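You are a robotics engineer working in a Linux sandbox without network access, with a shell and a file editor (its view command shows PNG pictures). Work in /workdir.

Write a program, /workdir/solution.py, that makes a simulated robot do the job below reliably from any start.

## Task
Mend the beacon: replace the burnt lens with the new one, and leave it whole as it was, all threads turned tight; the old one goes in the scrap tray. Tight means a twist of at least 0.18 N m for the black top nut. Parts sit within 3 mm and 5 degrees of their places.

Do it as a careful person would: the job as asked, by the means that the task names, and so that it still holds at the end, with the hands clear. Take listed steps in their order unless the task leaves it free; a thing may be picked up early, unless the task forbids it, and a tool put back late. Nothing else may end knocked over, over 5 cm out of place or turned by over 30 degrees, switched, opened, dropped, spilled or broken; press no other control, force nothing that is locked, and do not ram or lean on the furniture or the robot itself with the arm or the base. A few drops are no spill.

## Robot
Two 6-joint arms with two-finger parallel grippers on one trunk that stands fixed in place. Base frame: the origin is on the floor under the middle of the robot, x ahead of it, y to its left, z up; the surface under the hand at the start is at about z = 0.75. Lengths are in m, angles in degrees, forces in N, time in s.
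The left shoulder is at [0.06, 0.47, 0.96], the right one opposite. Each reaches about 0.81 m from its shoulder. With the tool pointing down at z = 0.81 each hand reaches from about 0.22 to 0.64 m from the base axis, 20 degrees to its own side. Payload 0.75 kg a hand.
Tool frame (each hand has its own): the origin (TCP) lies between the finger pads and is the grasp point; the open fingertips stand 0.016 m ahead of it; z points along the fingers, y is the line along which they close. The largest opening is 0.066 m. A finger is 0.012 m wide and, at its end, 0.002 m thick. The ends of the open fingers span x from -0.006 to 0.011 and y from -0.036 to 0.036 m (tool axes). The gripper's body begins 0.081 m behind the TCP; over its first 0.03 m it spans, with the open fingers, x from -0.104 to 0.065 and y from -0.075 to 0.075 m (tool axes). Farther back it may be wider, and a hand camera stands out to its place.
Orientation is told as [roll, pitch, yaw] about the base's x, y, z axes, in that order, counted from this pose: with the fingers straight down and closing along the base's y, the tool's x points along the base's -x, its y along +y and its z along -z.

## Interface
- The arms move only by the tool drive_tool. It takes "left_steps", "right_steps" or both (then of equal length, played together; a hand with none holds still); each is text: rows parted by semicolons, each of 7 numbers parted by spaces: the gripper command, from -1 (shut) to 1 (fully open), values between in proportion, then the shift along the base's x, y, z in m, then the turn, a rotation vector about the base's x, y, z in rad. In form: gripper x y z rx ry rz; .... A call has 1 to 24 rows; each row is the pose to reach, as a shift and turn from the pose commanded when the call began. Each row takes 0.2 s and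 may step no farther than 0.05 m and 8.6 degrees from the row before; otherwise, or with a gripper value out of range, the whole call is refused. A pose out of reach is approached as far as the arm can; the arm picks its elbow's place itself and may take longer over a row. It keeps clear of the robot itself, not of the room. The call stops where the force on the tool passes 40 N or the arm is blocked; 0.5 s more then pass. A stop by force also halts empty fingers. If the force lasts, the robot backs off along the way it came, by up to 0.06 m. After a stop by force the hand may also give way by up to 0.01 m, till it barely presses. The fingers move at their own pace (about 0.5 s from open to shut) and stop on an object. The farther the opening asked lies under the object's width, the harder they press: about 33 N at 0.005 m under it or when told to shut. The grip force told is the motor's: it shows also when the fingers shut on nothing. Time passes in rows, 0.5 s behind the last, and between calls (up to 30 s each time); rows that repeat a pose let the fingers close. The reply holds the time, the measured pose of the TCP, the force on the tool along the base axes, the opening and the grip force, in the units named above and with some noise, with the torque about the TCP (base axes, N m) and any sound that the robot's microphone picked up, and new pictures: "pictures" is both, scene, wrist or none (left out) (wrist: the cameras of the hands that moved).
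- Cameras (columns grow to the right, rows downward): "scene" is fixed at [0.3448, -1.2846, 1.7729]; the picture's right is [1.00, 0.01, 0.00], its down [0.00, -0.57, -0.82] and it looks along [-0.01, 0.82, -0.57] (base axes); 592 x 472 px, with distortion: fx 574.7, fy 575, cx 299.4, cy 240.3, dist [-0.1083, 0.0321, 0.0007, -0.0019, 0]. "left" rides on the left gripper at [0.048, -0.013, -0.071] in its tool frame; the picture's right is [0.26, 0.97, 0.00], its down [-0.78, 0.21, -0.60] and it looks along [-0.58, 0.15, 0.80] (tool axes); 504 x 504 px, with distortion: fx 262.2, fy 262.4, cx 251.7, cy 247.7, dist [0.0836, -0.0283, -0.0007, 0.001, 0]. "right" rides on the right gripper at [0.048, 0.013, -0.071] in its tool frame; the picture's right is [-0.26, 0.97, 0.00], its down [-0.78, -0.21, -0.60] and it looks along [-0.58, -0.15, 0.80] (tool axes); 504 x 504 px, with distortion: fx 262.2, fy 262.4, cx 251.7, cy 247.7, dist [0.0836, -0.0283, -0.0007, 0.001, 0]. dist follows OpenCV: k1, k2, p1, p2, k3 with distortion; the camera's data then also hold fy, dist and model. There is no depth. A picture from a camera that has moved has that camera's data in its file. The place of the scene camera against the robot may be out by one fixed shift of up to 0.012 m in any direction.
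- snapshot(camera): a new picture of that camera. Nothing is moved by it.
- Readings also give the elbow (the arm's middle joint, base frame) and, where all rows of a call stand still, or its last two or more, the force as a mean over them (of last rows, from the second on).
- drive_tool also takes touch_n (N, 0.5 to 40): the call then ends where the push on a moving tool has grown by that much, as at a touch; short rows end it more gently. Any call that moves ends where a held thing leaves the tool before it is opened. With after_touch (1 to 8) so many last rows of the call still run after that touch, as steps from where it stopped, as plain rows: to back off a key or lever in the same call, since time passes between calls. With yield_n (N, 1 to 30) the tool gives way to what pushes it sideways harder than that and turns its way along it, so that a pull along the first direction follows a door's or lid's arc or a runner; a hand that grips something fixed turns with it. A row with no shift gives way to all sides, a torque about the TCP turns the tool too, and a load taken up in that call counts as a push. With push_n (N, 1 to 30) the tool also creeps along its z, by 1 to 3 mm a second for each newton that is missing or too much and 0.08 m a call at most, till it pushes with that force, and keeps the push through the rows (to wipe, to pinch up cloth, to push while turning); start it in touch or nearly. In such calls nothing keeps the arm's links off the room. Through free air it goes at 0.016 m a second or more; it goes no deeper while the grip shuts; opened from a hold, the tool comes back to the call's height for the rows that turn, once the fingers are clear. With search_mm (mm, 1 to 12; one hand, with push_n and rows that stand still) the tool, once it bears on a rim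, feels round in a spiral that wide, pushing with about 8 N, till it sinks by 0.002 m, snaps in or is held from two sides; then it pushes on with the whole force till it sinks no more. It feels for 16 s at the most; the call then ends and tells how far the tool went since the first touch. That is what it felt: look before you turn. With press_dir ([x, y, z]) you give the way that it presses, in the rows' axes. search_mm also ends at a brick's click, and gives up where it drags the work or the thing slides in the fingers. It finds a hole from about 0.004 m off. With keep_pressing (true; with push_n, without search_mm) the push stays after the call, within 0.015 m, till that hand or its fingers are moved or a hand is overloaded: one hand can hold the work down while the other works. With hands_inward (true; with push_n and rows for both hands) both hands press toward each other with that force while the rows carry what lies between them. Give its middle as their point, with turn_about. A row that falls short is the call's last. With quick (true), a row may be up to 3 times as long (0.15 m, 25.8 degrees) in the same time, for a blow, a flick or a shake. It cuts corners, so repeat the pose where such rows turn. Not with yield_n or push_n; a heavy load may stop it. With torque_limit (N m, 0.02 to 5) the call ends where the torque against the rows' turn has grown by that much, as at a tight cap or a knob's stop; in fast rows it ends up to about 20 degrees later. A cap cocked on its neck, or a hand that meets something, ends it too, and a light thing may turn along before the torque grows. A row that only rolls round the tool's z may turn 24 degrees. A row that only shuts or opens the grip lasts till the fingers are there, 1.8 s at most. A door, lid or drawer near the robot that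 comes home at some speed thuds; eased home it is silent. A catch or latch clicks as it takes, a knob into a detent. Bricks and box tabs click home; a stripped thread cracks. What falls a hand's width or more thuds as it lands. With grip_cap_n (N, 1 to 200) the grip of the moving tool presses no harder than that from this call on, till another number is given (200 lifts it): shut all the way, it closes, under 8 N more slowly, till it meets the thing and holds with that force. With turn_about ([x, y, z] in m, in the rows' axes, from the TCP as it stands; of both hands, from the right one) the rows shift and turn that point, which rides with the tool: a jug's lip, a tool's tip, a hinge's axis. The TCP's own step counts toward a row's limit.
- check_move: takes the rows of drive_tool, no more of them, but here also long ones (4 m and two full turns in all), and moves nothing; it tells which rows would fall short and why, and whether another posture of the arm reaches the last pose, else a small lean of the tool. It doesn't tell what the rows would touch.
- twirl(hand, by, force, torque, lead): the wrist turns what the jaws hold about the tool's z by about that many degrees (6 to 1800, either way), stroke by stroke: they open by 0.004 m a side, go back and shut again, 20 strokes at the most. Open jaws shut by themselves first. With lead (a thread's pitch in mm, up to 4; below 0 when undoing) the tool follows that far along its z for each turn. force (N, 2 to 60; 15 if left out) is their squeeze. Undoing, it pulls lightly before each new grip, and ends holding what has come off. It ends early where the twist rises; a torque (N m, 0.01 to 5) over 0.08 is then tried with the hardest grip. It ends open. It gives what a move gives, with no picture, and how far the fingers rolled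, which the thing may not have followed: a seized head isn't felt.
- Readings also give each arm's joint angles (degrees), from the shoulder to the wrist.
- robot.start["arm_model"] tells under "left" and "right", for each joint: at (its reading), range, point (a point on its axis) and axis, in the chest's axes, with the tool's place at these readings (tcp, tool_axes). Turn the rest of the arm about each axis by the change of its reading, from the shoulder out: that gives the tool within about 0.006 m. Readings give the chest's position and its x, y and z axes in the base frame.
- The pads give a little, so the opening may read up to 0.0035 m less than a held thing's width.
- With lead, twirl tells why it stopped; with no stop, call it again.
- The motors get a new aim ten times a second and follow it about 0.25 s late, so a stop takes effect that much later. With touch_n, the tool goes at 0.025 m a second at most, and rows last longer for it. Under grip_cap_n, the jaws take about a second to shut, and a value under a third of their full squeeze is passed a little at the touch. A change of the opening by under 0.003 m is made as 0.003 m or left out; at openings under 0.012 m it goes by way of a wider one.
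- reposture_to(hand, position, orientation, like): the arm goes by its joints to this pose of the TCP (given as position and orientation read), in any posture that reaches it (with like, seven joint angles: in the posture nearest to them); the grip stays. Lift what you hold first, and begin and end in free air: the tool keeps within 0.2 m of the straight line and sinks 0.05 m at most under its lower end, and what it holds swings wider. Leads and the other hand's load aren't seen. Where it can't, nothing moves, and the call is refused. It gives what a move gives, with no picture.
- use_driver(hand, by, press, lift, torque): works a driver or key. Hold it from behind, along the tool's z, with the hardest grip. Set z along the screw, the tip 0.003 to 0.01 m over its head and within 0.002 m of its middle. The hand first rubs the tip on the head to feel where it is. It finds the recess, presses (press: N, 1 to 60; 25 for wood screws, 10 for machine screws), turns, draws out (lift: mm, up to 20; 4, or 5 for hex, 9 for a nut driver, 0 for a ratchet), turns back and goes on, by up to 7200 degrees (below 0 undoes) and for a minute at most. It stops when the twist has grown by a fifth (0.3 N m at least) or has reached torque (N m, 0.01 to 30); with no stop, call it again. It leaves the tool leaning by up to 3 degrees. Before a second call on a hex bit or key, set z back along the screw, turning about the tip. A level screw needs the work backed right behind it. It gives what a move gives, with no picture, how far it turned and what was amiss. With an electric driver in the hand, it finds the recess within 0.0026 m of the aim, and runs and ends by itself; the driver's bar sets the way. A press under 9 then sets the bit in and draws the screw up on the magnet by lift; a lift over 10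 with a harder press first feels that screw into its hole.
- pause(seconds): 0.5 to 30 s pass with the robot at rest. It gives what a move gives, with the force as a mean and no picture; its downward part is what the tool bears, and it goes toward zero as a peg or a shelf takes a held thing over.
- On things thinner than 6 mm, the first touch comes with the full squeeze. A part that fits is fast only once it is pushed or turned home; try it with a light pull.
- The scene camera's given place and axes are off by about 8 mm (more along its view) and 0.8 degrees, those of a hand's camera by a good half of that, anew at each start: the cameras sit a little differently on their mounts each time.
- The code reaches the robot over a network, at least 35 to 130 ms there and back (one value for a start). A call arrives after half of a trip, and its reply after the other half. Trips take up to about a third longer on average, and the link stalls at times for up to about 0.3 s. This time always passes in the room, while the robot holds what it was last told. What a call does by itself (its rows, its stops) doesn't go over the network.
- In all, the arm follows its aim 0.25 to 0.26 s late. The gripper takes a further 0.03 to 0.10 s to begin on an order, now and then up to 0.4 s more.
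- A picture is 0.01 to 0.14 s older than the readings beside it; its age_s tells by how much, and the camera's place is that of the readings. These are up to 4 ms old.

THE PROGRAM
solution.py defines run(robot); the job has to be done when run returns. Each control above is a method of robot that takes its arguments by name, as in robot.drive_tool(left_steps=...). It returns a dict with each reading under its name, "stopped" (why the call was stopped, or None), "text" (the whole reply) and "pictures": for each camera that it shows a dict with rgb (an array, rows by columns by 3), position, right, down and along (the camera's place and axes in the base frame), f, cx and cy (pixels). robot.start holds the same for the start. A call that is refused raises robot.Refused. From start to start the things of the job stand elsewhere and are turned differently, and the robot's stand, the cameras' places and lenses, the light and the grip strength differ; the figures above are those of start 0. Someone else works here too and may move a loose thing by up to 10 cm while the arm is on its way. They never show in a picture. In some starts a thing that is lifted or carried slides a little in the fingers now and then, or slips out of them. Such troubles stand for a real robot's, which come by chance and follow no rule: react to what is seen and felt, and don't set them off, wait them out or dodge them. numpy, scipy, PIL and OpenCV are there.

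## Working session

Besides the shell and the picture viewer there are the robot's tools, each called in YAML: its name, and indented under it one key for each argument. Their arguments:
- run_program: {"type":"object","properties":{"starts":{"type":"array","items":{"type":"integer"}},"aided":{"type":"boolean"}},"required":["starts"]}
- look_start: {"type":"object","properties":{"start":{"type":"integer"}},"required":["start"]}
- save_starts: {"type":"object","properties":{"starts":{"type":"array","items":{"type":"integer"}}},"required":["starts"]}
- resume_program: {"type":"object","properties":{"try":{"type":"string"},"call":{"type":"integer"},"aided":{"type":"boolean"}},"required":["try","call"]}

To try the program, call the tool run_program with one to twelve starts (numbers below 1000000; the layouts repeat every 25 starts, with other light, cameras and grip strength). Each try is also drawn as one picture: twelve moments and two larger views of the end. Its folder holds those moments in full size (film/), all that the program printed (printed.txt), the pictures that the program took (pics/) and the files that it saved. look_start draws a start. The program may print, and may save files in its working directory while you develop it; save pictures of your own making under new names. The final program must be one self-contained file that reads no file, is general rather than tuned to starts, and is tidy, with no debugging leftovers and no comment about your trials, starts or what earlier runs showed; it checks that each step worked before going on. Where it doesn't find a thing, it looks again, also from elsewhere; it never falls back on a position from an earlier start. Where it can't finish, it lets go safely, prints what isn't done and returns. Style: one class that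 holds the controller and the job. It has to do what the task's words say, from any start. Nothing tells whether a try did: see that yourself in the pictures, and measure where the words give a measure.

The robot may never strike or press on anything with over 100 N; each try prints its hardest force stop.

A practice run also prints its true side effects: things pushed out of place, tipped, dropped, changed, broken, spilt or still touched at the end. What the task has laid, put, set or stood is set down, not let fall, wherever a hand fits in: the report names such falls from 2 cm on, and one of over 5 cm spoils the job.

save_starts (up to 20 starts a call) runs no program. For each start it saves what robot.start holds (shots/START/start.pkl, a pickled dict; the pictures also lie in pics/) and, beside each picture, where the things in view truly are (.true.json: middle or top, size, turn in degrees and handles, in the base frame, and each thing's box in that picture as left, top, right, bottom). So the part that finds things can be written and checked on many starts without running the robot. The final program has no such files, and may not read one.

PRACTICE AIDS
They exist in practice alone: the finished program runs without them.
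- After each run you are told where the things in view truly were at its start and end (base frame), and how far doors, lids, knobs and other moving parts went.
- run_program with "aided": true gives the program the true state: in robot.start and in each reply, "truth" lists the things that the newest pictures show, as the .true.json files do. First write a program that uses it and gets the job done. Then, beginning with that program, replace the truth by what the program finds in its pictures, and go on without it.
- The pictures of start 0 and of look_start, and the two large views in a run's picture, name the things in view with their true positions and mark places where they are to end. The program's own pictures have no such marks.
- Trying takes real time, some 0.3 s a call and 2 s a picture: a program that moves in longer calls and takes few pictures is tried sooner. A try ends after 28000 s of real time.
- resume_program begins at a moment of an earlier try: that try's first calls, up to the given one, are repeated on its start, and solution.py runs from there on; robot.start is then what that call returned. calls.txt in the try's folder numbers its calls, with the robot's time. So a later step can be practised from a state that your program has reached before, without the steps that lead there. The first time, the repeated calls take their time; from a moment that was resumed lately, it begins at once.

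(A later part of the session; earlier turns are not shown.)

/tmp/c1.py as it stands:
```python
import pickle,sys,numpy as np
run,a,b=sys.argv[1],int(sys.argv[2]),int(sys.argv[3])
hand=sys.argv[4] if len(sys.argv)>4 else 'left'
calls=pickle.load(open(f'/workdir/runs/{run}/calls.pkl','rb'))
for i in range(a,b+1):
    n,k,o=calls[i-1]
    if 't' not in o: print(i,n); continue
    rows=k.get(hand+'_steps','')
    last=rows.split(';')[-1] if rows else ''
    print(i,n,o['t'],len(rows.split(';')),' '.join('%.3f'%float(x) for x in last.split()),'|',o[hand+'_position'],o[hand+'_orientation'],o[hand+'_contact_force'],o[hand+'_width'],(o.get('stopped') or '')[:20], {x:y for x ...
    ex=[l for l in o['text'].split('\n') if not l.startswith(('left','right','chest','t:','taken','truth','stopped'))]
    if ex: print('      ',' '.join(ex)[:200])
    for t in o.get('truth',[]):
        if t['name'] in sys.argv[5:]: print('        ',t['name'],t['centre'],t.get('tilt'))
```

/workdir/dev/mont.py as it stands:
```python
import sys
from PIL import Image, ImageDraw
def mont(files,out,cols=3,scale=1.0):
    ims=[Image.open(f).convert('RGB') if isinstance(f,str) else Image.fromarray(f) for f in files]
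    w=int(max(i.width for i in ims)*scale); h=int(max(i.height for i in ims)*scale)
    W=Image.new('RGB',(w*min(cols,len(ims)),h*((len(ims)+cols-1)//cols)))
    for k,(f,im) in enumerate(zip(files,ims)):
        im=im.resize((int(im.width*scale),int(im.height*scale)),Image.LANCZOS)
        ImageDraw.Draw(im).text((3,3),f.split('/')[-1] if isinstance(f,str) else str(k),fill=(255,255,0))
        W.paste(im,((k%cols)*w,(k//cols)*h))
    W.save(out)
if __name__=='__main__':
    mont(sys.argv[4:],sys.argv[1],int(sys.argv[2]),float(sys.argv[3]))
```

run_program:
  starts: [1,3,15,23,14,18,4,6,8,11,13,16]
  aided: true

```text
start 1: the program ran to its end; ended at 960 s after 581 calls; force stops 0; side effects: none; picture: runs/025_start1/film.png
truly, at the start (base frame, m): beacon base middle [0.357, 0.035, 0.863], turned -69.0 degrees; green lens middle [0.357, 0.035, 0.832], turned -69.0 degrees; new lens middle [0.357, 0.044, 0.766], turned -68.0 degrees; red lens middle [0.357, 0.035, 0.896], turned -69.0 degrees; white sounder middle [0.357, 0.035, 0.924], turned -69.0 degrees; black top nut middle [0.357, 0.035, 0.947], turned -69.0 degrees; burnt lens middle [0.357, 0.035, 0.864], turned -69.0 degrees; col scrap top [0.354, -0.247, 0.754], turned -80.0 degrees; scrap tray middle [0.354, -0.247, 0.764], turned -80.0 degrees; case screw middle [0.572, 0.123, 0.768], turned 10.0 degrees; steel parts dish middle [0.59, 0.135, 0.771], turned -90.0 degrees; case screw middle [0.6, 0.155, 0.768], turned -70.0 degrees; case screw middle [0.61, 0.117, 0.768], turned 125.0 degrees; hard drive middle [0.592, -0.235, 0.76], turned -89.0 degrees; patch lead middle [0.602, -0.041, 0.753]; hard drive middle [0.593, -0.366, 0.76], turned -91.0 degrees
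truly, at the end (base frame, m): beacon base middle [0.357, 0.039, 0.833], turned -68.0 degrees; green lens middle [0.357, 0.039, 0.802], turned -68.0 degrees; new lens middle [0.358, 0.039, 0.834], turned -70.0 degrees; red lens middle [0.357, 0.039, 0.866], turned -89.0 degrees; white sounder middle [0.357, 0.038, 0.894], turned -69.0 degrees; black top nut middle [0.357, 0.039, 0.917], turned 168.0 degrees; burnt lens middle [0.357, -0.246, 0.77], turned -43.0 degrees; col scrap top [0.355, -0.247, 0.754], turned -80.0 degrees; scrap tray middle [0.355, -0.247, 0.764], turned -80.0 degrees
truly, parts that move: cable test button slides from 0 (shut) to 2 (open) mm: -0 at the start, -0 to -0 on the way, -0 at the end
Trouble: row 1 steps farther than a row can; nothing moved.
The beacon is mended.

start 3: the program ran to its end; ended at 632 s after 393 calls; force stops 0; side effects: none; picture: runs/025_start3/film.png
truly, at the start (base frame, m): beacon base middle [0.36, 0.066, 0.833], turned -85.0 degrees; green lens middle [0.36, 0.066, 0.802], turned -85.0 degrees; new lens middle [0.343, 0.194, 0.766], turned -68.0 degrees; red lens middle [0.36, 0.066, 0.866], turned -85.0 degrees; white sounder middle [0.36, 0.066, 0.894], turned -85.0 degrees; black top nut middle [0.36, 0.066, 0.917], turned -85.0 degrees; burnt lens middle [0.36, 0.066, 0.834], turned -85.0 degrees; col scrap top [0.405, -0.218, 0.754], turned -129.0 degrees; scrap tray middle [0.405, -0.218, 0.764], turned -129.0 degrees; case screw middle [0.572, 0.223, 0.768], turned 10.0 degrees; steel parts dish middle [0.59, 0.235, 0.771], turned -90.0 degrees; case screw middle [0.6, 0.255, 0.768], turned -70.0 degrees; case screw middle [0.61, 0.217, 0.768], turned 125.0 degrees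; hard drive middle [0.592, -0.135, 0.76], turned -88.0 degrees; patch lead middle [0.602, 0.059, 0.753]; hard drive middle [0.593, -0.266, 0.76], turned -91.0 degrees
truly, at the end (base frame, m): beacon base middle [0.357, 0.07, 0.833], turned -90.0 degrees; green lens middle [0.358, 0.069, 0.802], turned -91.0 degrees; new lens middle [0.357, 0.07, 0.834], turned -95.0 degrees; red lens middle [0.357, 0.071, 0.866], turned -92.0 degrees; white sounder middle [0.357, 0.071, 0.894], turned -92.0 degrees; black top nut middle [0.357, 0.07, 0.917], turned 121.0 degrees; burnt lens middle [0.405, -0.218, 0.77], turned -63.0 degrees; col scrap top [0.405, -0.219, 0.754], turned -129.0 degrees; scrap tray middle [0.405, -0.219, 0.764], turned -129.0 degrees
truly, parts that move: dock clone button slides from 0 (shut) to 2 (open) mm: -0 at the start, -0 to -0 on the way, -0 at the end; dock test button slides from 0 (shut) to 2 (open) mm: -0 at the start, -0 to -0 on the way, -0 at the end; label print button slides from 0 (shut) to 2 (open) mm: -0 at the start, -0 to -0 on the way, -0 at the end
The beacon is mended.

start 15: the program ran to its end; ended at 445 s after 279 calls; force stops 0; side effects: none; picture: runs/025_start15/film.png
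truly, at the start (base frame, m): beacon base middle [0.395, 0.24, 0.833], turned -117.0 degrees; green lens middle [0.395, 0.239, 0.802], turned -116.0 degrees; new lens middle [0.608, 0.184, 0.77], turned 158.0 degrees; red lens middle [0.395, 0.239, 0.866], turned -116.0 degrees; white sounder middle [0.395, 0.239, 0.894], turned -116.0 degrees; black top nut middle [0.395, 0.24, 0.917], turned -114.0 degrees; burnt lens middle [0.395, 0.239, 0.834], turned -116.0 degrees; col scrap top [0.397, 0.038, 0.754], turned -164.0 degrees; cross screwdriver middle [0.585, -0.505, 0.765], turned -86.0 degrees; usb stick middle [0.65, -0.52, 0.754], turned -80.0 degrees; hard drive middle [0.642, -0.345, 0.76], turned -89.0 degrees; dock test button middle [0.709, -0.48, 0.777], slid to -0.0 (shut 0.0, open 0.002); dock clone button middle [0.709, -0.435, 0.777], slid to -0.0 (shut 0.0, open 0.002); dock erase button middle [0.709, -0.525, 0.777], slid to -0.0 (shut 0.0, open 0.002); memory module middle [0.59, -0.719, 0.752], turned 2.0 degrees; flat screwdriver middle [0.67, 0.63, 1.295], turned -90.0 degrees
truly, at the end (base frame, m): beacon base middle [0.394, 0.244, 0.833], turned -113.0 degrees; green lens middle [0.394, 0.243, 0.802], turned -113.0 degrees; new lens middle [0.161, 0.123, 0.062], turned 60.0 degrees; red lens middle [0.527, 0.227, 0.766], turned -113.0 degrees; white sounder middle [0.468, 0.348, 0.762], turned -136.0 degrees; black top nut middle [0.487, 0.151, 0.761], turned 122.0 degrees; burnt lens middle [0.397, 0.04, 0.77], turned -135.0 degrees; col scrap top [0.397, 0.038, 0.754], turned -164.0 degrees
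truly, parts that move: dock test button slides from 0 (shut) to 2 (open) mm: -0 at the start, -0 to -0 on the way, -0 at the end; dock clone button slides from 0 (shut) to 2 (open) mm: -0 at the start, -0 to -0 on the way, -0 at the end; dock erase button slides from 0 (shut) to 2 (open) mm: -0 at the start, -0 to -0 on the way, -0 at the end
Trouble: the new lens didn't go onto the rod.
Trouble: the new lens can't be set down as it is held.
Trouble: the new lens can't be set down as it is held.
Trouble: the new lens can't be set down as it is held.
Trouble: the new lens can't be set down as it is held.
Trouble: the new lens can't be set down as it is held.
Trouble: the new lens can't be set down as it is held.
Not done: the new lens isn't in; the beacon isn't whole; the nut isn't drawn tight; the work isn't checked.

start 23: the program ran to its end; ended at 705 s after 473 calls; force stops 0; side effects: none; picture: runs/025_start23/film.png
truly, at the start (base frame, m): beacon base middle [0.488, 0.125, 0.833], turned -102.0 degrees; green lens middle [0.488, 0.125, 0.802], turned -102.0 degrees; new lens middle [0.472, 0.218, 0.766], turned -74.0 degrees; red lens middle [0.488, 0.125, 0.866], turned -102.0 degrees; white sounder middle [0.488, 0.125, 0.894], turned -102.0 degrees; black top nut middle [0.488, 0.125, 0.917], turned -102.0 degrees; burnt lens middle [0.488, 0.125, 0.834], turned -102.0 degrees; col scrap top [0.386, -0.149, 0.754], turned -88.0 degrees; scrap tray middle [0.386, -0.149, 0.764], turned -88.0 degrees; case screw middle [0.622, 0.273, 0.768], turned 10.0 degrees; steel parts dish middle [0.64, 0.285, 0.771], turned -90.0 degrees; case screw middle [0.65, 0.305, 0.768], turned -70.0 degrees; case screw middle [0.66, 0.267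, 0.768], turned 125.0 degrees
truly, at the end (base frame, m): beacon base middle [0.466, 0.125, 0.833], turned -132.0 degrees; green lens middle [0.466, 0.124, 0.802], turned -132.0 degrees; new lens middle [0.466, 0.125, 0.834], turned -60.0 degrees; red lens middle [0.466, 0.125, 0.866], turned -131.0 degrees; white sounder middle [0.466, 0.125, 0.894], turned -132.0 degrees; black top nut middle [0.466, 0.125, 0.917], turned 86.0 degrees; burnt lens middle [0.382, -0.148, 0.77], turned -169.0 degrees; col scrap top [0.386, -0.149, 0.754], turned -88.0 degrees; scrap tray middle [0.386, -0.149, 0.764], turned -88.0 degrees
The beacon is mended.

start 14: the program ran to its end; ended at 702 s after 418 calls; force stops 0; side effects: none; picture: runs/025_start14/film.png
truly, at the start (base frame, m): beacon base middle [0.287, 0.132, 0.833], turned -88.0 degrees; green lens middle [0.287, 0.132, 0.802], turned -88.0 degrees; new lens middle [0.632, 0.113, 0.768], turned 117.0 degrees; red lens middle [0.287, 0.132, 0.866], turned -88.0 degrees; white sounder middle [0.287, 0.132, 0.894], turned -88.0 degrees; black top nut middle [0.287, 0.132, 0.917], turned -88.0 degrees; burnt lens middle [0.287, 0.132, 0.834], turned -88.0 degrees; col scrap top [0.286, -0.061, 0.754], turned -102.0 degrees; scrap tray middle [0.286, -0.061, 0.764], turned -102.0 degrees; patch lead middle [0.502, 0.009, 0.753]; steel parts dish middle [0.49, 0.185, 0.771], turned -90.0 degrees; hard drive middle [0.492, -0.185, 0.76], turned -89.0 degrees; left patch plug middle [0.568, 0.01, 0.757], turned -90.0 degrees; right patch plug middle [0.568, -0.09, 0.757], turned -90.0 degrees; torch middle [0.63, 0.53, 1.302], turned -78.0 degrees
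truly, at the end (base frame, m): beacon base middle [0.283, 0.136, 0.833], turned -94.0 degrees; green lens middle [0.283, 0.136, 0.802], turned -94.0 degrees; new lens middle [0.283, 0.135, 0.834], turned 19.0 degrees; red lens middle [0.284, 0.136, 0.866], turned -95.0 degrees; white sounder middle [0.283, 0.137, 0.894], turned -96.0 degrees; black top nut middle [0.283, 0.136, 0.917], turned 129.0 degrees; burnt lens middle [0.286, -0.059, 0.77], turned -111.0 degrees; col scrap top [0.286, -0.061, 0.754], turned -102.0 degrees; scrap tray middle [0.286, -0.061, 0.764], turned -102.0 degrees; hard drive middle [0.493, -0.316, 0.76], turned -91.0 degrees; case screw middle [0.472, 0.173, 0.768], turned 10.0 degrees; hard drive middle [0.492, -0.445, 0.76], turned -89.0 degrees; case screw middle [0.5, 0.205, 0.768], turned -70.0 degrees; steel parts dish middle [0.49, 0.185, 0.771], turned -90.0 degrees; hard drive middle [0.492, -0.185, 0.76], turned -89.0 degrees
truly, parts that move: cable tester power switch slides from 0 (shut) to 12 (open) mm: 0 at the start, 0 to 0 on the way, 0 at the end; desk lamp switch slides from 0 (shut) to 2 (open) mm: -0 at the start, -0 to -0 on the way, -0 at the end
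The beacon is mended.

start 18: the program ran to its end; ended at 722 s after 456 calls; force stops 0; side effects: none; picture: runs/025_start18/film.png
truly, at the start (base frame, m): beacon base middle [0.382, 0.096, 0.833], turned -92.0 degrees; green lens middle [0.382, 0.096, 0.802], turned -92.0 degrees; new lens middle [0.508, 0.253, 0.789], turned 43.0 degrees; red lens middle [0.382, 0.096, 0.866], turned -92.0 degrees; white sounder middle [0.382, 0.096, 0.894], turned -92.0 degrees; black top nut middle [0.382, 0.096, 0.917], turned -92.0 degrees; burnt lens middle [0.382, 0.096, 0.834], turned -92.0 degrees; col scrap top [0.323, -0.173, 0.754], turned -75.0 degrees; case screw middle [0.472, 0.273, 0.768], turned 10.0 degrees; scrap tray middle [0.323, -0.173, 0.764], turned -75.0 degrees; steel parts dish middle [0.49, 0.285, 0.771], turned -90.0 degrees; case screw middle [0.5, 0.305, 0.768], turned -70.0 degrees; patch lead middle [0.503, 0.109, 0.753]; hard drive middle [0.492, -0.085, 0.76], turned -89.0 degrees; left patch plug middle [0.568, 0.11, 0.757], turned -90.0 degrees; paper ball middle [0.588, 0.362, 0.768]
truly, at the end (base frame, m): beacon base middle [0.38, 0.095, 0.833], turned -92.0 degrees; green lens middle [0.381, 0.095, 0.802], turned -92.0 degrees; new lens middle [0.381, 0.094, 0.834], turned -28.0 degrees; red lens middle [0.381, 0.094, 0.866], turned -69.0 degrees; white sounder middle [0.381, 0.094, 0.894], turned -92.0 degrees; black top nut middle [0.38, 0.095, 0.917], turned 147.0 degrees; burnt lens middle [0.321, -0.173, 0.77], turned -113.0 degrees; col scrap top [0.323, -0.173, 0.754], turned -75.0 degrees; scrap tray middle [0.323, -0.173, 0.764], turned -75.0 degrees; case screw middle [0.472, 0.273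, 0.768], turned 10.0 degrees; cross screwdriver middle [0.435, -0.505, 0.765], turned -86.0 degrees; steel parts dish middle [0.49, 0.285, 0.771], turned -90.0 degrees; hard drive middle [0.492, -0.345, 0.76], turned -89.0 degrees; hard drive middle [0.493, -0.216, 0.76], turned -91.0 degrees
truly, parts that move: cable tester power switch slides from 0 (shut) to 12 (open) mm: 0 at the start, 0 to 0 on the way, 0 at the end; dock clone button slides from 0 (shut) to 2 (open) mm: -0 at the start, -0 to -0 on the way, -0 at the end; label print button slides from 0 (shut) to 2 (open) mm: -0 at the start, -0 to -0 on the way, -0 at the end; cable test button slides from 0 (shut) to 2 (open) mm: -0 at the start, -0 to -0 on the way, -0 at the end; desk lamp switch slides from 0 (shut) to 2 (open) mm: -0 at the start, -0 to -0 on the way, -0 at the end
The beacon is mended.

start 4: the program ran to its end; ended at 702 s after 433 calls; force stops 0; side effects: none; picture: runs/025_start4/film.png
truly, at the start (base frame, m): beacon base middle [0.407, 0.04, 0.833], turned -114.0 degrees; green lens middle [0.407, 0.04, 0.802], turned -114.0 degrees; new lens middle [0.451, 0.211, 0.766], turned -111.0 degrees; red lens middle [0.407, 0.04, 0.866], turned -114.0 degrees; white sounder middle [0.407, 0.04, 0.894], turned -114.0 degrees; black top nut middle [0.407, 0.04, 0.917], turned -114.0 degrees; burnt lens middle [0.407, 0.04, 0.834], turned -114.0 degrees; col scrap top [0.357, -0.153, 0.754], turned -108.0 degrees; scrap tray middle [0.357, -0.153, 0.764], turned -108.0 degrees; hard drive middle [0.592, -0.085, 0.76], turned -88.0 degrees; hard drive middle [0.593, -0.216, 0.76], turned -91.0 degrees; steel parts dish middle [0.59, 0.285, 0.771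], turned -90.0 degrees; patch lead middle [0.602, 0.109, 0.753]; right patch plug middle [0.668, 0.01, 0.757], turned -90.0 degrees; hard drive middle [0.592, -0.345, 0.76], turned -89.0 degrees
truly, at the end (base frame, m): beacon base middle [0.415, 0.047, 0.833], turned -108.0 degrees; green lens middle [0.416, 0.047, 0.802], turned -108.0 degrees; new lens middle [0.417, 0.047, 0.834], turned -127.0 degrees; red lens middle [0.417, 0.046, 0.866], turned -85.0 degrees; white sounder middle [0.417, 0.046, 0.894], turned -131.0 degrees; black top nut middle [0.415, 0.047, 0.917], turned 130.0 degrees; burnt lens middle [0.362, -0.148, 0.77], turned -158.0 degrees; col scrap top [0.357, -0.153, 0.754], turned -108.0 degrees; scrap tray middle [0.357, -0.153, 0.764], turned -108.0 degrees
truly, parts that move: cable tester power switch slides from 0 (shut) to 12 (open) mm: 0 at the start, 0 to 0 on the way, 0 at the end; cable test button slides from 0 (shut) to 2 (open) mm: -0 at the start, -0 to -0 on the way, -0 at the end; dock clone button slides from 0 (shut) to 2 (open) mm: -0 at the start, -0 to -0 on the way, -0 at the end; label print button slides from 0 (shut) to 2 (open) mm: -0 at the start, -0 to -0 on the way, -0 at the end
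The beacon is mended.

start 6: the program ran to its end; ended at 778 s after 500 calls; force stops 0; side effects: none; picture: runs/025_start6/film.png
truly, at the start (base frame, m): beacon base middle [0.266, -0.065, 0.833], turned -73.0 degrees; green lens middle [0.266, -0.065, 0.802], turned -73.0 degrees; new lens middle [0.24, 0.113, 0.766], turned -84.0 degrees; red lens middle [0.266, -0.065, 0.866], turned -73.0 degrees; white sounder middle [0.266, -0.065, 0.894], turned -73.0 degrees; black top nut middle [0.266, -0.065, 0.917], turned -73.0 degrees; burnt lens middle [0.266, -0.065, 0.834], turned -73.0 degrees; col scrap top [0.311, -0.254, 0.754], turned -101.0 degrees; patch lead middle [0.502, 0.009, 0.753]; scrap tray middle [0.311, -0.254, 0.764], turned -101.0 degrees; case screw middle [0.472, 0.173, 0.768], turned 10.0 degrees; hard drive middle [0.493, -0.316, 0.76], turned -91.0 degrees; hard drive middle [0.492, -0.185, 0.76], turned -88.0 degrees; case screw middle [0.51, 0.167, 0.768], turned 125.0 degrees; steel parts dish middle [0.49, 0.185, 0.771], turned -90.0 degrees; case screw middle [0.5, 0.205, 0.768], turned -70.0 degrees
truly, at the end (base frame, m): beacon base middle [0.271, -0.066, 0.833], turned -97.0 degrees; green lens middle [0.271, -0.066, 0.802], turned -97.0 degrees; new lens middle [0.271, -0.067, 0.834], turned -152.0 degrees; red lens middle [0.271, -0.067, 0.866], turned -77.0 degrees; white sounder middle [0.272, -0.066, 0.894], turned -93.0 degrees; black top nut middle [0.271, -0.066, 0.917], turned 135.0 degrees; burnt lens middle [0.314, -0.255, 0.77], turned -95.0 degrees; col scrap top [0.311, -0.254, 0.754], turned -101.0 degrees; scrap tray middle [0.311, -0.254, 0.764], turned -101.0 degrees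; hard drive middle [0.493, -0.316, 0.76], turned -91.0 degrees; case screw middle [0.472, 0.173, 0.768], turned 10.0 degrees; flat screwdriver middle [0.52, 0.53, 1.295], turned -90.0 degrees; hard drive middle [0.492, -0.445, 0.76], turned -89.0 degrees; steel parts dish middle [0.49, 0.185, 0.771], turned -90.0 degrees; hard drive middle [0.492, -0.185, 0.76], turned -88.0 degrees
truly, parts that move: label print button slides from 0 (shut) to 2 (open) mm: -0 at the start, -0 to -0 on the way, -0 at the end; dock clone button slides from 0 (shut) to 2 (open) mm: -0 at the start, -0 to -0 on the way, -0 at the end; dock test button slides from 0 (shut) to 2 (open) mm: -0 at the start, -0 to -0 on the way, -0 at the end; cable tester power switch slides from 0 (shut) to 12 (open) mm: 0 at the start, 0 to 0 on the way, 0 at the end
Trouble: the red lens slipped out of the fingers.
Trouble: the new lens can't be put on as it is held.
Trouble: the sounder slipped out of the fingers.
Trouble: the nut slipped out of the fingers.
The beacon is mended.

start 8: the program ran to its end; ended at 673 s after 422 calls; force stops 0; side effects: none; picture: runs/025_start8/film.png
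truly, at the start (base frame, m): beacon base middle [0.319, -0.093, 0.833], turned -107.0 degrees; green lens middle [0.319, -0.093, 0.802], turned -107.0 degrees; new lens middle [0.401, -0.003, 0.766], turned -123.0 degrees; red lens middle [0.319, -0.093, 0.866], turned -107.0 degrees; white sounder middle [0.319, -0.093, 0.894], turned -107.0 degrees; black top nut middle [0.319, -0.093, 0.917], turned -107.0 degrees; burnt lens middle [0.319, -0.093, 0.834], turned -107.0 degrees; col scrap top [0.353, -0.313, 0.754], turned -125.0 degrees; scrap tray middle [0.353, -0.313, 0.764], turned -125.0 degrees; case screw middle [0.522, 0.123, 0.768], turned 10.0 degrees; patch lead middle [0.552, -0.041, 0.753]; steel parts dish middle [0.54, 0.135, 0.771], turned -90.0 degrees; case screw middle [0.56, 0.117, 0.768], turned 125.0 degrees; case screw middle [0.55, 0.155, 0.768], turned -70.0 degrees; hard drive middle [0.542, -0.235, 0.76], turned -89.0 degrees; hard drive middle [0.543, -0.366, 0.76], turned -91.0 degrees
truly, at the end (base frame, m): beacon base middle [0.319, -0.098, 0.833], turned -113.0 degrees; green lens middle [0.32, -0.097, 0.802], turned -113.0 degrees; new lens middle [0.319, -0.099, 0.834], turned -127.0 degrees; red lens middle [0.319, -0.098, 0.866], turned -114.0 degrees; white sounder middle [0.319, -0.099, 0.894], turned -113.0 degrees; black top nut middle [0.319, -0.098, 0.917], turned 3.0 degrees; burnt lens middle [0.35, -0.314, 0.77], turned -132.0 degrees; col scrap top [0.353, -0.313, 0.754], turned -125.0 degrees; scrap tray middle [0.353, -0.313, 0.764], turned -125.0 degrees
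truly, parts that move: cable tester power switch slides from 0 (shut) to 12 (open) mm: 0 at the start, 0 to 0 on the way, 0 at the end; label print button slides from 0 (shut) to 2 (open) mm: -0 at the start, -0 to -0 on the way, -0 at the end; cable test button slides from 0 (shut) to 2 (open) mm: -0 at the start, -0 to -0 on the way, -0 at the end; dock clone button slides from 0 (shut) to 2 (open) mm: -0 at the start, -0 to -0 on the way, -0 at the end
Trouble: the fingers missed the nut.
The beacon is mended.

start 11: the program ran to its end; ended at 766 s after 467 calls; force stops 0; side effects: none; picture: runs/025_start11/film.png
truly, at the start (base frame, m): beacon base middle [0.285, 0.153, 0.833], turned -151.0 degrees; green lens middle [0.286, 0.154, 0.802], turned -152.0 degrees; new lens middle [0.391, 0.222, 0.766], turned 12.0 degrees; red lens middle [0.286, 0.154, 0.866], turned -151.0 degrees; white sounder middle [0.285, 0.154, 0.894], turned -151.0 degrees; black top nut middle [0.285, 0.153, 0.917], turned -152.0 degrees; burnt lens middle [0.286, 0.154, 0.834], turned -151.0 degrees; col scrap top [0.295, -0.069, 0.754], turned -102.0 degrees; scrap tray middle [0.295, -0.069, 0.764], turned -102.0 degrees; hard drive middle [0.492, -0.085, 0.76], turned -89.0 degrees; patch lead middle [0.503, 0.109, 0.753]; right patch plug middle [0.568, 0.01, 0.757], turned -90.0 degrees; case screw middle [0.472, 0.273, 0.768], turned 10.0 degrees; left patch plug middle [0.568, 0.11, 0.757], turned -90.0 degrees; hard drive middle [0.493, -0.216, 0.76], turned -91.0 degrees; steel parts dish middle [0.49, 0.285, 0.771], turned -90.0 degrees
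truly, at the end (base frame, m): beacon base middle [0.284, 0.157, 0.833], turned -174.0 degrees; green lens middle [0.285, 0.158, 0.802], turned -174.0 degrees; new lens middle [0.284, 0.156, 0.834], turned -79.0 degrees; red lens middle [0.284, 0.158, 0.866], turned -151.0 degrees; white sounder middle [0.284, 0.157, 0.894], turned -173.0 degrees; black top nut middle [0.284, 0.157, 0.917], turned 55.0 degrees; burnt lens middle [0.297, -0.071, 0.77], turned -174.0 degrees; col scrap top [0.295, -0.069, 0.754], turned -102.0 degrees; case screw middle [0.472, 0.273, 0.768], turned 10.0 degrees; steel parts dish middle [0.49, 0.285, 0.771], turned -90.0 degrees; cross screwdriver middle [0.435, -0.505, 0.765], turned -86.0 degrees; case screw middle [0.5, 0.305, 0.768], turned -70.0 degrees; scrap tray middle [0.295, -0.069, 0.764], turned -102.0 degrees; hard drive middle [0.492, -0.345, 0.76], turned -89.0 degrees; case screw middle [0.51, 0.267, 0.768], turned 125.0 degrees; hard drive middle [0.493, -0.216, 0.76], turned -91.0 degrees
truly, parts that move: cable tester power switch slides from 0 (shut) to 12 (open) mm: 0 at the start, 0 to 0 on the way, 0 at the end; label print button slides from 0 (shut) to 2 (open) mm: -0 at the start, -0 to -0 on the way, -0 at the end
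Trouble: the red lens isn't where it was.
Trouble: the sounder slipped out of the fingers.
The beacon is mended.

start 13: the program ran to its end; ended at 667 s after 404 calls; force stops 0; side effects: none; picture: runs/025_start13/film.png
truly, at the start (base frame, m): beacon base middle [0.307, 0.008, 0.833], turned -58.0 degrees; green lens middle [0.307, 0.008, 0.802], turned -58.0 degrees; new lens middle [0.304, 0.188, 0.766], turned -84.0 degrees; red lens middle [0.307, 0.008, 0.866], turned -58.0 degrees; white sounder middle [0.307, 0.008, 0.894], turned -58.0 degrees; black top nut middle [0.307, 0.008, 0.917], turned -58.0 degrees; burnt lens middle [0.307, 0.008, 0.834], turned -58.0 degrees; col scrap top [0.342, -0.147, 0.754], turned -91.0 degrees; scrap tray middle [0.342, -0.147, 0.764], turned -91.0 degrees; hard drive middle [0.542, -0.135, 0.76], turned -88.0 degrees; case screw middle [0.522, 0.223, 0.768], turned 10.0 degrees; hard drive middle [0.543, -0.266, 0.76], turned -91.0 degrees; steel parts dish middle [0.54, 0.235, 0.771], turned -90.0 degrees; patch lead middle [0.552, 0.059, 0.753]; right patch plug middle [0.618, -0.04, 0.757], turned -90.0 degrees; left patch plug middle [0.618, 0.06, 0.757], turned -90.0 degrees
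truly, at the end (base frame, m): beacon base middle [0.303, 0.011, 0.833], turned -66.0 degrees; green lens middle [0.303, 0.011, 0.802], turned -66.0 degrees; new lens middle [0.302, 0.011, 0.834], turned -71.0 degrees; red lens middle [0.303, 0.011, 0.866], turned -42.0 degrees; white sounder middle [0.304, 0.01, 0.894], turned -65.0 degrees; black top nut middle [0.303, 0.011, 0.917], turned 149.0 degrees; burnt lens middle [0.342, -0.149, 0.77], turned -80.0 degrees; col scrap top [0.342, -0.147, 0.754], turned -91.0 degrees; scrap tray middle [0.342, -0.147, 0.764], turned -91.0 degrees
truly, parts that move: cable tester power switch slides from 0 (shut) to 12 (open) mm: 0 at the start, 0 to 0 on the way, 0 at the end; dock clone button slides from 0 (shut) to 2 (open) mm: -0 at the start, -0 to -0 on the way, -0 at the end; label print button slides from 0 (shut) to 2 (open) mm: -0 at the start, -0 to -0 on the way, -0 at the end; cable test button slides from 0 (shut) to 2 (open) mm: -0 at the start, -0 to -0 on the way, -0 at the end
The beacon is mended.

start 16: the program ran to its end; ended at 757 s after 464 calls; force stops 0; side effects: none; picture: runs/025_start16/film.png
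truly, at the start (base frame, m): beacon base middle [0.439, -0.078, 0.833], turned -80.0 degrees; green lens middle [0.439, -0.078, 0.802], turned -80.0 degrees; new lens middle [0.44, 0.02, 0.766], turned -91.0 degrees; red lens middle [0.439, -0.078, 0.866], turned -80.0 degrees; white sounder middle [0.439, -0.078, 0.894], turned -80.0 degrees; black top nut middle [0.439, -0.078, 0.917], turned -80.0 degrees; burnt lens middle [0.439, -0.078, 0.834], turned -80.0 degrees; col scrap top [0.454, -0.249, 0.754], turned -104.0 degrees; scrap tray middle [0.454, -0.249, 0.764], turned -104.0 degrees; hard drive middle [0.642, -0.185, 0.76], turned -88.0 degrees; hard drive middle [0.643, -0.316, 0.76], turned -91.0 degrees; steel parts dish middle [0.64, 0.185, 0.771], turned -90.0 degrees; patch lead middle [0.652, 0.009, 0.753]
truly, at the end (base frame, m): beacon base middle [0.432, -0.075, 0.833], turned -73.0 degrees; green lens middle [0.433, -0.075, 0.802], turned -73.0 degrees; new lens middle [0.433, -0.075, 0.834], turned -43.0 degrees; red lens middle [0.433, -0.074, 0.866], turned -73.0 degrees; white sounder middle [0.433, -0.075, 0.894], turned -73.0 degrees; black top nut middle [0.432, -0.075, 0.917], turned 148.0 degrees; burnt lens middle [0.454, -0.251, 0.77], turned -99.0 degrees; col scrap top [0.454, -0.249, 0.754], turned -104.0 degrees; scrap tray middle [0.454, -0.249, 0.764], turned -104.0 degrees
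truly, parts that move: cable test button slides from 0 (shut) to 2 (open) mm: -0 at the start, -0 to -0 on the way, -0 at the end; dock clone button slides from 0 (shut) to 2 (open) mm: -0 at the start, -0 to -0 on the way, -0 at the end; label print button slides from 0 (shut) to 2 (open) mm: -0 at the start, -0 to -0 on the way, -0 at the end; dock test button slides from 0 (shut) to 2 (open) mm: -0 at the start, -0 to -0 on the way, -0 at the end; cable tester power switch slides from 0 (shut) to 12 (open) mm: 0 at the start, 0 to 0 on the way, 0 at the end
Trouble: the new lens isn't where it was.
The beacon is mended.
```

```bash
cd /workdir; grep -n "!!!" runs/025*/dev.txt | cut -c1-170; grep -n "pick(left, new\|pick(right, new" runs/025_start15/dev.txt; cat dev/lg.sh
```

```text
runs/025_start1/dev.txt:58:  43   101   !!! carry_beacon Refused('row 1 steps farther than a row can; nothing moved') Traceback (most recent call last):
runs/025_start11/dev.txt:258: 236   421    !!! pick RuntimeError("the red lens isn't where it was") 
runs/025_start11/dev.txt:307: 283   496    !!! rise RuntimeError('the sounder slipped out of the fingers') 
runs/025_start15/dev.txt:238: 243   406    !!! thread RuntimeError("the new lens didn't go onto the rod") 
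runs/025_start15/dev.txt:243: 247   409   !!! set_down RuntimeError("the new lens can't be set down as it is held") 
runs/025_start15/dev.txt:248: 251   411   !!! set_down RuntimeError("the new lens can't be set down as it is held") 
runs/025_start15/dev.txt:252: 254   413   !!! set_down RuntimeError("the new lens can't be set down as it is held") 
runs/025_start15/dev.txt:256: 257   414   !!! set_down RuntimeError("the new lens can't be set down as it is held") 
runs/025_start15/dev.txt:260: 260   416   !!! set_down RuntimeError("the new lens can't be set down as it is held") 
runs/025_start15/dev.txt:264: 263   418   !!! set_down RuntimeError("the new lens can't be set down as it is held") 
runs/025_start16/dev.txt:227: 224   378    !!! pick RuntimeError("the new lens isn't where it was") 
runs/025_start6/dev.txt:187: 176   301    !!! set_down RuntimeError('the red lens slipped out of the fingers') 
runs/025_start6/dev.txt:229: 219   368    !!! thread RuntimeError("the new lens can't be put on as it is held") 
runs/025_start6/dev.txt:313: 299   482    !!! rise RuntimeError('the sounder slipped out of the fingers') 
runs/025_start6/dev.txt:362: 348   559    !!! rise RuntimeError('the nut slipped out of the fingers') 
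runs/025_start8/dev.txt:307: 290   471    !!! pick RuntimeError('the fingers missed the nut') 
214: 215   356   pick(left, new, [614 184 752] h-0 l10, [610 189 780] h68 l10)
#!/bin/sh
# lg.sh run from to : compact log
awk -v a=$2 -v b=$3 '$1>=a && $1<=b' /workdir/runs/$1/dev.txt | grep -v -E "learn.*True|face_beacon| > \{|travel\(" | sed -E 's/stopped in row[^t]*the force on the tool changed.*as far along as the tool/TOUCH/; s/ +/ /g; s/\[ /[/g' | cut -c1-${4:-150}
```

```bash
cd /workdir; sh dev/lg.sh 025_start15 195 280 230
```

```text
 195 331 reach(left, [396 243 847] h-23 l0, 0.0080, touch_n=15) -> None miss [0.9 0.3 1.6 -0.1 0.1 0.1]
 201 336 aim(left, [2.0 0.0 9.0], [394.3 243.8 837.9]) -> None tcp-B [0.6 -0.3 92.5] w 66.0 Fz 0.4 M 0.01
 202 337 shut(left, burnt, 25) -> True tcp-B [-0.6 0.4 92.3] w 49.0 Fz 0.9 M -0.03
 203 339 rise(left, 0.0150, 0.0060) -> None tcp-B [-0.4 0.2 105.3] w 49.0 Fz -2.2 M -0.02 foot-B [0.1 -0.2 81.0] tilt [0.3 -0.1]
 204 343 rise(left, 0.1070, 0.0100) -> None tcp-B [-0.0 -0.5 213.5] w 49.0 Fz -2.8 M 0.06 foot-B [0.5 -1.0 189.2] tilt [0.2 0.1]
 205 343 . pic 205 burnt score 0.91 share 0.82 like 0.73 moved [1.0 -0.1 -0.2 -0.3 0.1 -0.0]
 205 343 set_down(left, [], [], 2)
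 207 347 . pic 207 burnt score 1.00 share 0.82 like 0.62 moved [-0.2 0.1 0.1 0.2 0.2 0.0]
 207 347 shows(pic207, [399 37 750] h-0 l0, 0.0420, 2) -> True 
 211 352 rise(left, -0.0103, 0.0030, touch_n=4) -> stopped in row 5 (left hand): the force on the tool changed by as much as was asked; the commanded pose now lies on the row's line, as far along as the tool got tcp-B [1.1 -202.9 
 211 352 lower(left, 0.7540) -> 0.0005 tcp-B [1.1 -202.9 29.1] w 49.0 Fz -0.7 M -0.01 foot-B [2.2 -203.7 4.6] tilt [0.3 -0.4]
 215 356 . pic 215 burnt score 0.85 share 1.00 like 0.92 moved [0.0 -0.6 -0.8 -0.6 0.8 -0.0]
 215 356 set_down ends -> None new [611.4 186.1 767.6] true [608.0 184.0 770.0] tray [398.8 37.4 764.0] true [397.0 38.0 764.0] nut [486.8 151.8 759.4] true [487.0 151.0 761.0] sounder [468.6 349.7 761.2] true [468.0 348.0 762.0] 
 215 356 shift(new)
 215 356 pick(left, new, [614 184 752] h-0 l10, [610 189 780] h68 l10)
 218 363 . pic 218 new score 0.91 share 1.00 like 0.60 moved [-3.4 -0.2 0.5 -0.1 0.9 0.4]
 220 367 reach(left, [607 189 780] h68 l10, 0.0080, touch_n=15) -> None miss [-0.7 0.4 0.8 -0.1 0.2 0.1]
 225 370 aim(left, [2.0 0.0 9.0], [607.7 186.4 771.6]) -> None tcp-B [213.1 -54.4 29.6] w 66.0 Fz 0.9 M 0.02
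 226 372 shut(left, new, 25) -> True tcp-B [214.7 -56.4 30.0] w 49.0 Fz 0.2 M 0.04
 227 374 rise(left, 0.0150, 0.0060) -> None tcp-B [215.4 -55.8 40.6] w 49.0 Fz -2.3 M -0.06 foot-B [216.6 -58.8 12.7] tilt [-7.3 5.7]
 228 376 rise(left, 0.0425, 0.0100) -> None tcp-B [216.8 -56.1 83.3] w 49.0 Fz -1.5 M -0.05 foot-B [218.1 -59.2 55.4] tilt [-7.5 5.7]
 229 376 . pic 229 new score 1.00 share 0.84 like 0.51 moved [1.5 -1.4 0.2 0.2 0.2 -0.7]
 229 376 thread(left)
 232 384 . pic 232 new score 1.00 share 0.83 like 0.96 moved [0.0 -0.3 0.1 -0.3 -0.1 0.0]
 232 384 . pic 232 beacon score 0.96 share 0.76 like 0.60 moved [0.4 0.1 -0.2 0.4 0.7 -0.0]
 234 387 reach(left, [397 242 951] h-23 l0, 0.0050) -> None miss [0.8 0.5 -0.1 0.0 -0.0 0.2]
 235 387 . pic 235 new score 1.00 share 0.83 like 0.96 moved [-0.0 -0.0 0.0 -0.0 0.0 -0.0]
 235 387 . pic 235 beacon score 0.96 share 0.76 like 0.60 moved [-0.0 -0.1 -0.5 0.3 0.6 -0.1]
 239 390 aim(left, [2.1 0.2 27.7], [395.7 242.6 749.9]) -> None tcp-B [1.6 -1.1 198.1] w 49.0 Fz -0.1 M 0.00 foot-B [-0.2 -0.4 170.4] tilt [0.1 0.2]
 241 392 rise(left, -0.0137, 0.0030, touch_n=4) -> stopped in row 5 (left hand): the force on the tool changed by as much as was asked; the commanded pose now lies on the row's line, as far along as the tool got tcp-B [1.8 -0.9 19
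 243 406 !!! thread RuntimeError("the new lens didn't go onto the rod") 
 243 406 recover()
 246 409 rise(left, 0.0215, 0.0100) -> None tcp-B [-3.5 -8.7 214.7] w 49.0 Fz -2.5 M 0.00 foot-B [-4.8 -8.4 187.0] tilt [-1.0 1.0]
 247 409 . pic 247 new score 1.00 share 0.83 like 0.96 moved [-0.2 -0.3 0.1 -1.1 0.5 0.0]
 247 409 set_down(left, [], [], 0)
 247 409 !!! set_down RuntimeError("the new lens can't be set down as it is held") 
 247 409 recover()
 250 411 rise(left, 0.0008, 0.0100) -> None tcp-B [-3.2 -9.6 217.1] w 49.0 Fz -2.1 M 0.02 foot-B [-4.8 -9.1 189.4] tilt [0.1 0.5]
 251 411 . pic 251 new score 1.00 share 0.82 like 0.96 moved [-0.0 0.0 0.0 0.0 0.0 -0.0]
 251 411 set_down(left, [], [], 0)
 251 411 !!! set_down RuntimeError("the new lens can't be set down as it is held") 
 251 411 recover()
 254 413 . pic 254 new score 1.00 share 0.84 like 0.96 moved [0.0 -0.0 0.0 0.0 -0.1 0.2]
 254 413 set_down(left, [], [], 0)
 254 413 !!! set_down RuntimeError("the new lens can't be set down as it is held") 
 254 413 recover()
 257 414 . pic 257 new score 1.00 share 0.82 like 0.96 moved [0.0 -0.0 0.0 -0.0 -0.0 -0.0]
 257 414 set_down(left, [], [], 0)
 257 414 !!! set_down RuntimeError("the new lens can't be set down as it is held") 
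 257 414 recover()
 260 416 . pic 260 new score 1.00 share 0.82 like 0.96 moved [0.0 0.0 -0.0 0.0 0.0 -0.0]
 260 416 set_down(left, [], [], 0)
 260 416 !!! set_down RuntimeError("the new lens can't be set down as it is held") 
 260 416 recover()
 263 418 . pic 263 new score 1.00 share 0.84 like 0.96 moved [-0.0 -0.0 0.0 0.0 -0.1 0.2]
 263 418 set_down(left, [], [], 0)
 263 418 !!! set_down RuntimeError("the new lens can't be set down as it is held") 
 263 418 recover()
 265 419 leave()
 267 425 rise(left, -0.1962, 0.0030, touch_n=4) -> stopped in row 24 (left hand): the force on the tool changed by as much as was asked; the commanded pose now lies on the row's line, as far along as the tool got tcp-B [-3.2 -10.0
 269 428 rise(left, -0.1726, 0.0030, touch_n=4) -> stopped in row 4 (left hand): the force on the tool changed by as much as was asked; the commanded pose now lies on the row's line, as far along as the tool got tcp-B [-4.3 -8.7 1
 271 431 rise(left, -0.1726, 0.0030, touch_n=8) -> stopped in row 9 (left hand): the force on the tool changed by as much as was asked; the commanded pose now lies on the row's line, as far along as the tool got tcp-B [-3.8 -8.8 1
 273 434 rise(left, -0.1724, 0.0030, touch_n=8) -> stopped in row 8 (left hand): the force on the tool changed by as much as was asked; the commanded pose now lies on the row's line, as far along as the tool got tcp-B [-3.5 -9.2 1
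 275 438 rise(left, -0.1726, 0.0030, touch_n=14) -> stopped in row 12 (left hand): the force on the tool changed by as much as was asked; the commanded pose now lies on the row's line, as far along as the tool got tcp-B [-3.5 -9.4
 275 438 lower(left, 0.7500) -> 0.1666 tcp-B [-3.5 -9.4 194.4] w 49.0 Fz -1.3 M -0.01 foot-B [-5.0 -9.0 166.7] tilt [-0.2 0.6]
 279 444 END mishaps {"the new lens didn't go onto the rod": 1, "the new lens can't be set down as it is held": 6} corner [300.0 410.0] ["the new lens isn't in", "the beacon isn't whole", "the nut isn't drawn tight", "the work isn
```

```bash
cd /workdir; sed -n 228,242p runs/025_start15/dev.txt | cut -c1-420; python3 /tmp/c1.py 025_start15 238 246 left 'new lens' 'beacon base' | cut -c1-400; ls runs/025_start15/ov | sort -n | tail -20 | tr '\n' ' '; python3 dev/mont.py /tmp/m.png 2 0.7 runs/025_start15/ov/{218,229,235,247}.jpg
```

```text
 232   384     learn(pic232, ) -> True B [395.2 243.2 749.9] yaw -22.7 true [394.0 244.0 750.0] -113.0 tilt 0
 233   385    travel(left, [397 242 966] h-23 l0) -> None miss [ 1.3  0.2  0.4  0.1 -0.1 -0.0]
 234   387    reach(left, [397 242 951] h-23 l0, 0.0050) -> None miss [ 0.8  0.5 -0.1  0.0 -0.0  0.2]
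 235   387    . pic 235 new score 1.00 share 0.83 like 0.96 moved [-0.0 -0.0  0.0 -0.0  0.0 -0.0]
 235   387    . pic 235 beacon score 0.96 share 0.76 like 0.60 moved [-0.0 -0.1 -0.5  0.3  0.6 -0.1]
 235   387    learn(pic235, ) -> True B [395.7 242.6 749.9] yaw -22.8 true [394.0 244.0 750.0] -113.0 tilt 0
 239   390    aim(left, [ 2.1  0.2 27.7], [395.7 242.6 749.9]) -> None tcp-B [  1.6  -1.1 198.1] w 49.0 Fz -0.1 M 0.00 foot-B [ -0.2  -0.4 170.4] tilt [0.1 0.2]
 240   391       > {'touch_n': 4} stopped in row 5 (left hand): the force on the tool changed by as much as was asked; the commanded pose now lies on the row's line, as far along as the tool got
 241   392    rise(left, -0.0137, 0.0030, touch_n=4) -> stopped in row 5 (left hand): the force on the tool changed by as much as was asked; the commanded pose now lies on the row's line, as far along as the tool got tcp-B [  1.8  -0.9 194.3] w 49.0 Fz -0.4 M -0.02 foot-B [  0.1  -0.3 166.6] tilt [-0.1  0.3]
 242   405       > {'push_n': 6, 'search_mm': 4, 'press_dir': [0, 0, -1]} the left tool went since the first touch: [-0.0081, -0.0062, -0.0001]
 243   406    !!! thread RuntimeError("the new lens didn't go onto the rod") 
 243   406  recover()
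 246   409  rise(left, 0.0215, 0.0100) -> None tcp-B [ -3.5  -8.7 214.7] w 49.0 Fz -2.5 M 0.00 foot-B [ -4.8  -8.4 187.0] tilt [-1.0  1.0]
 247   409  . pic 247 new score 1.00 share 0.83 like 0.96 moved [-0.2 -0.3  0.1 -1.1  0.5  0.0]
 247   409  set_down(left, [], [], 0)
238 drive_tool 389.1 1 -1.000 0.000 -0.001 0.000 -0.004 -0.002 0.001 | [0.3946, 0.2407, 0.9484] [-2.4, -0.2, -23.3] [-0.8, -0.3, 0.2] 0.049  {}
         beacon base [0.394, 0.244, 0.833] 0
         new lens [0.394, 0.243, 0.936] 1
239 drive_tool 389.8 1 -1.000 -0.000 -0.000 0.000 -0.002 0.001 0.001 | [0.3943, 0.2398, 0.9484] [-2.7, -0.1, -23.2] [-1.2, 0.4, -0.1] 0.049  {}
         beacon base [0.394, 0.244, 0.833] 0
         new lens [0.393, 0.242, 0.936] 0
240 drive_tool 391.3 7 -1.000 -0.001 0.001 -0.016 0.004 0.005 -0.002 | [0.3946, 0.2396, 0.9446] [-2.8, -0.4, -23.1] [-1.1, -0.8, 1.5] 0.049 stopped in row 5 (le {'touch_n': 4}
         beacon base [0.394, 0.244, 0.833] 0
         new lens [0.394, 0.242, 0.932] 0
241 reposture_to 392.1 1  | [0.3945, 0.24, 0.9446] [-2.7, -0.3, -23.2] [0.7, 0.5, -0.4] 0.049  {'hand': 'left'}
         beacon base [0.394, 0.244, 0.833] 0
         new lens [0.394, 0.242, 0.932] 0
242 drive_tool 405.2 2 -1.000 0.000 -0.000 0.000 -0.000 -0.000 -0.000 | [0.3887, 0.2324, 0.9443] [-2.9, -1.7, -23.1] [4.1, -2.3, 6.2] 0.049  {'push_n': 6, 'search_mm': 4, 'press_dir': [0, 0, -1]}
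       the left tool went since the first touch: [-0.0081, -0.0062, -0.0001]
         beacon base [0.394, 0.244, 0.833] 0
         new lens [0.388, 0.234, 0.932] 0
243 reposture_to 406.0 1  | [0.3886, 0.2324, 0.9444] [-2.9, -1.7, -23.1] [-1.2, 0.6, 0.3] 0.049  {'hand': 'left'}
         beacon base [0.394, 0.244, 0.833] 0
         new lens [0.388, 0.234, 0.932] 0
244 reposture_to 406.7 1  | [0.3886, 0.2321, 0.9444] [-3.0, -1.7, -23.0] [0.4, 0.6, -0.9] 0.049  {'hand': 'left'}
         beacon base [0.394, 0.244, 0.833] 0
         new lens [0.388, 0.234, 0.932] 0
245 reposture_to 407.4 1  | [0.3886, 0.2321, 0.9445] [-3.0, -1.7, -23.0] [-0.1, 0.2, -0.4] 0.049  {'hand': 'right'}
         beacon base [0.394, 0.244, 0.833] 0
         new lens [0.388, 0.234, 0.932] 0
246 drive_tool 408.8 4 -1.000 0.001 -0.001 0.028 -0.010 -0.013 0.004 | [0.3891, 0.2323, 0.9649] [-3.0, -1.3, -23.2] [0.2, -1.3, -2.5] 0.049  {}
         beacon base [0.394, 0.244, 0.833] 0
         new lens [0.388, 0.234, 0.952] 0
161.jpg 169.jpg 171.jpg 181.jpg 183.jpg 191.jpg 193.jpg 205.jpg 207.jpg 215.jpg 218.jpg 229.jpg 232.jpg 235.jpg 247.jpg 251.jpg 254.jpg 257.jpg 260.jpg 263.jpg 
```

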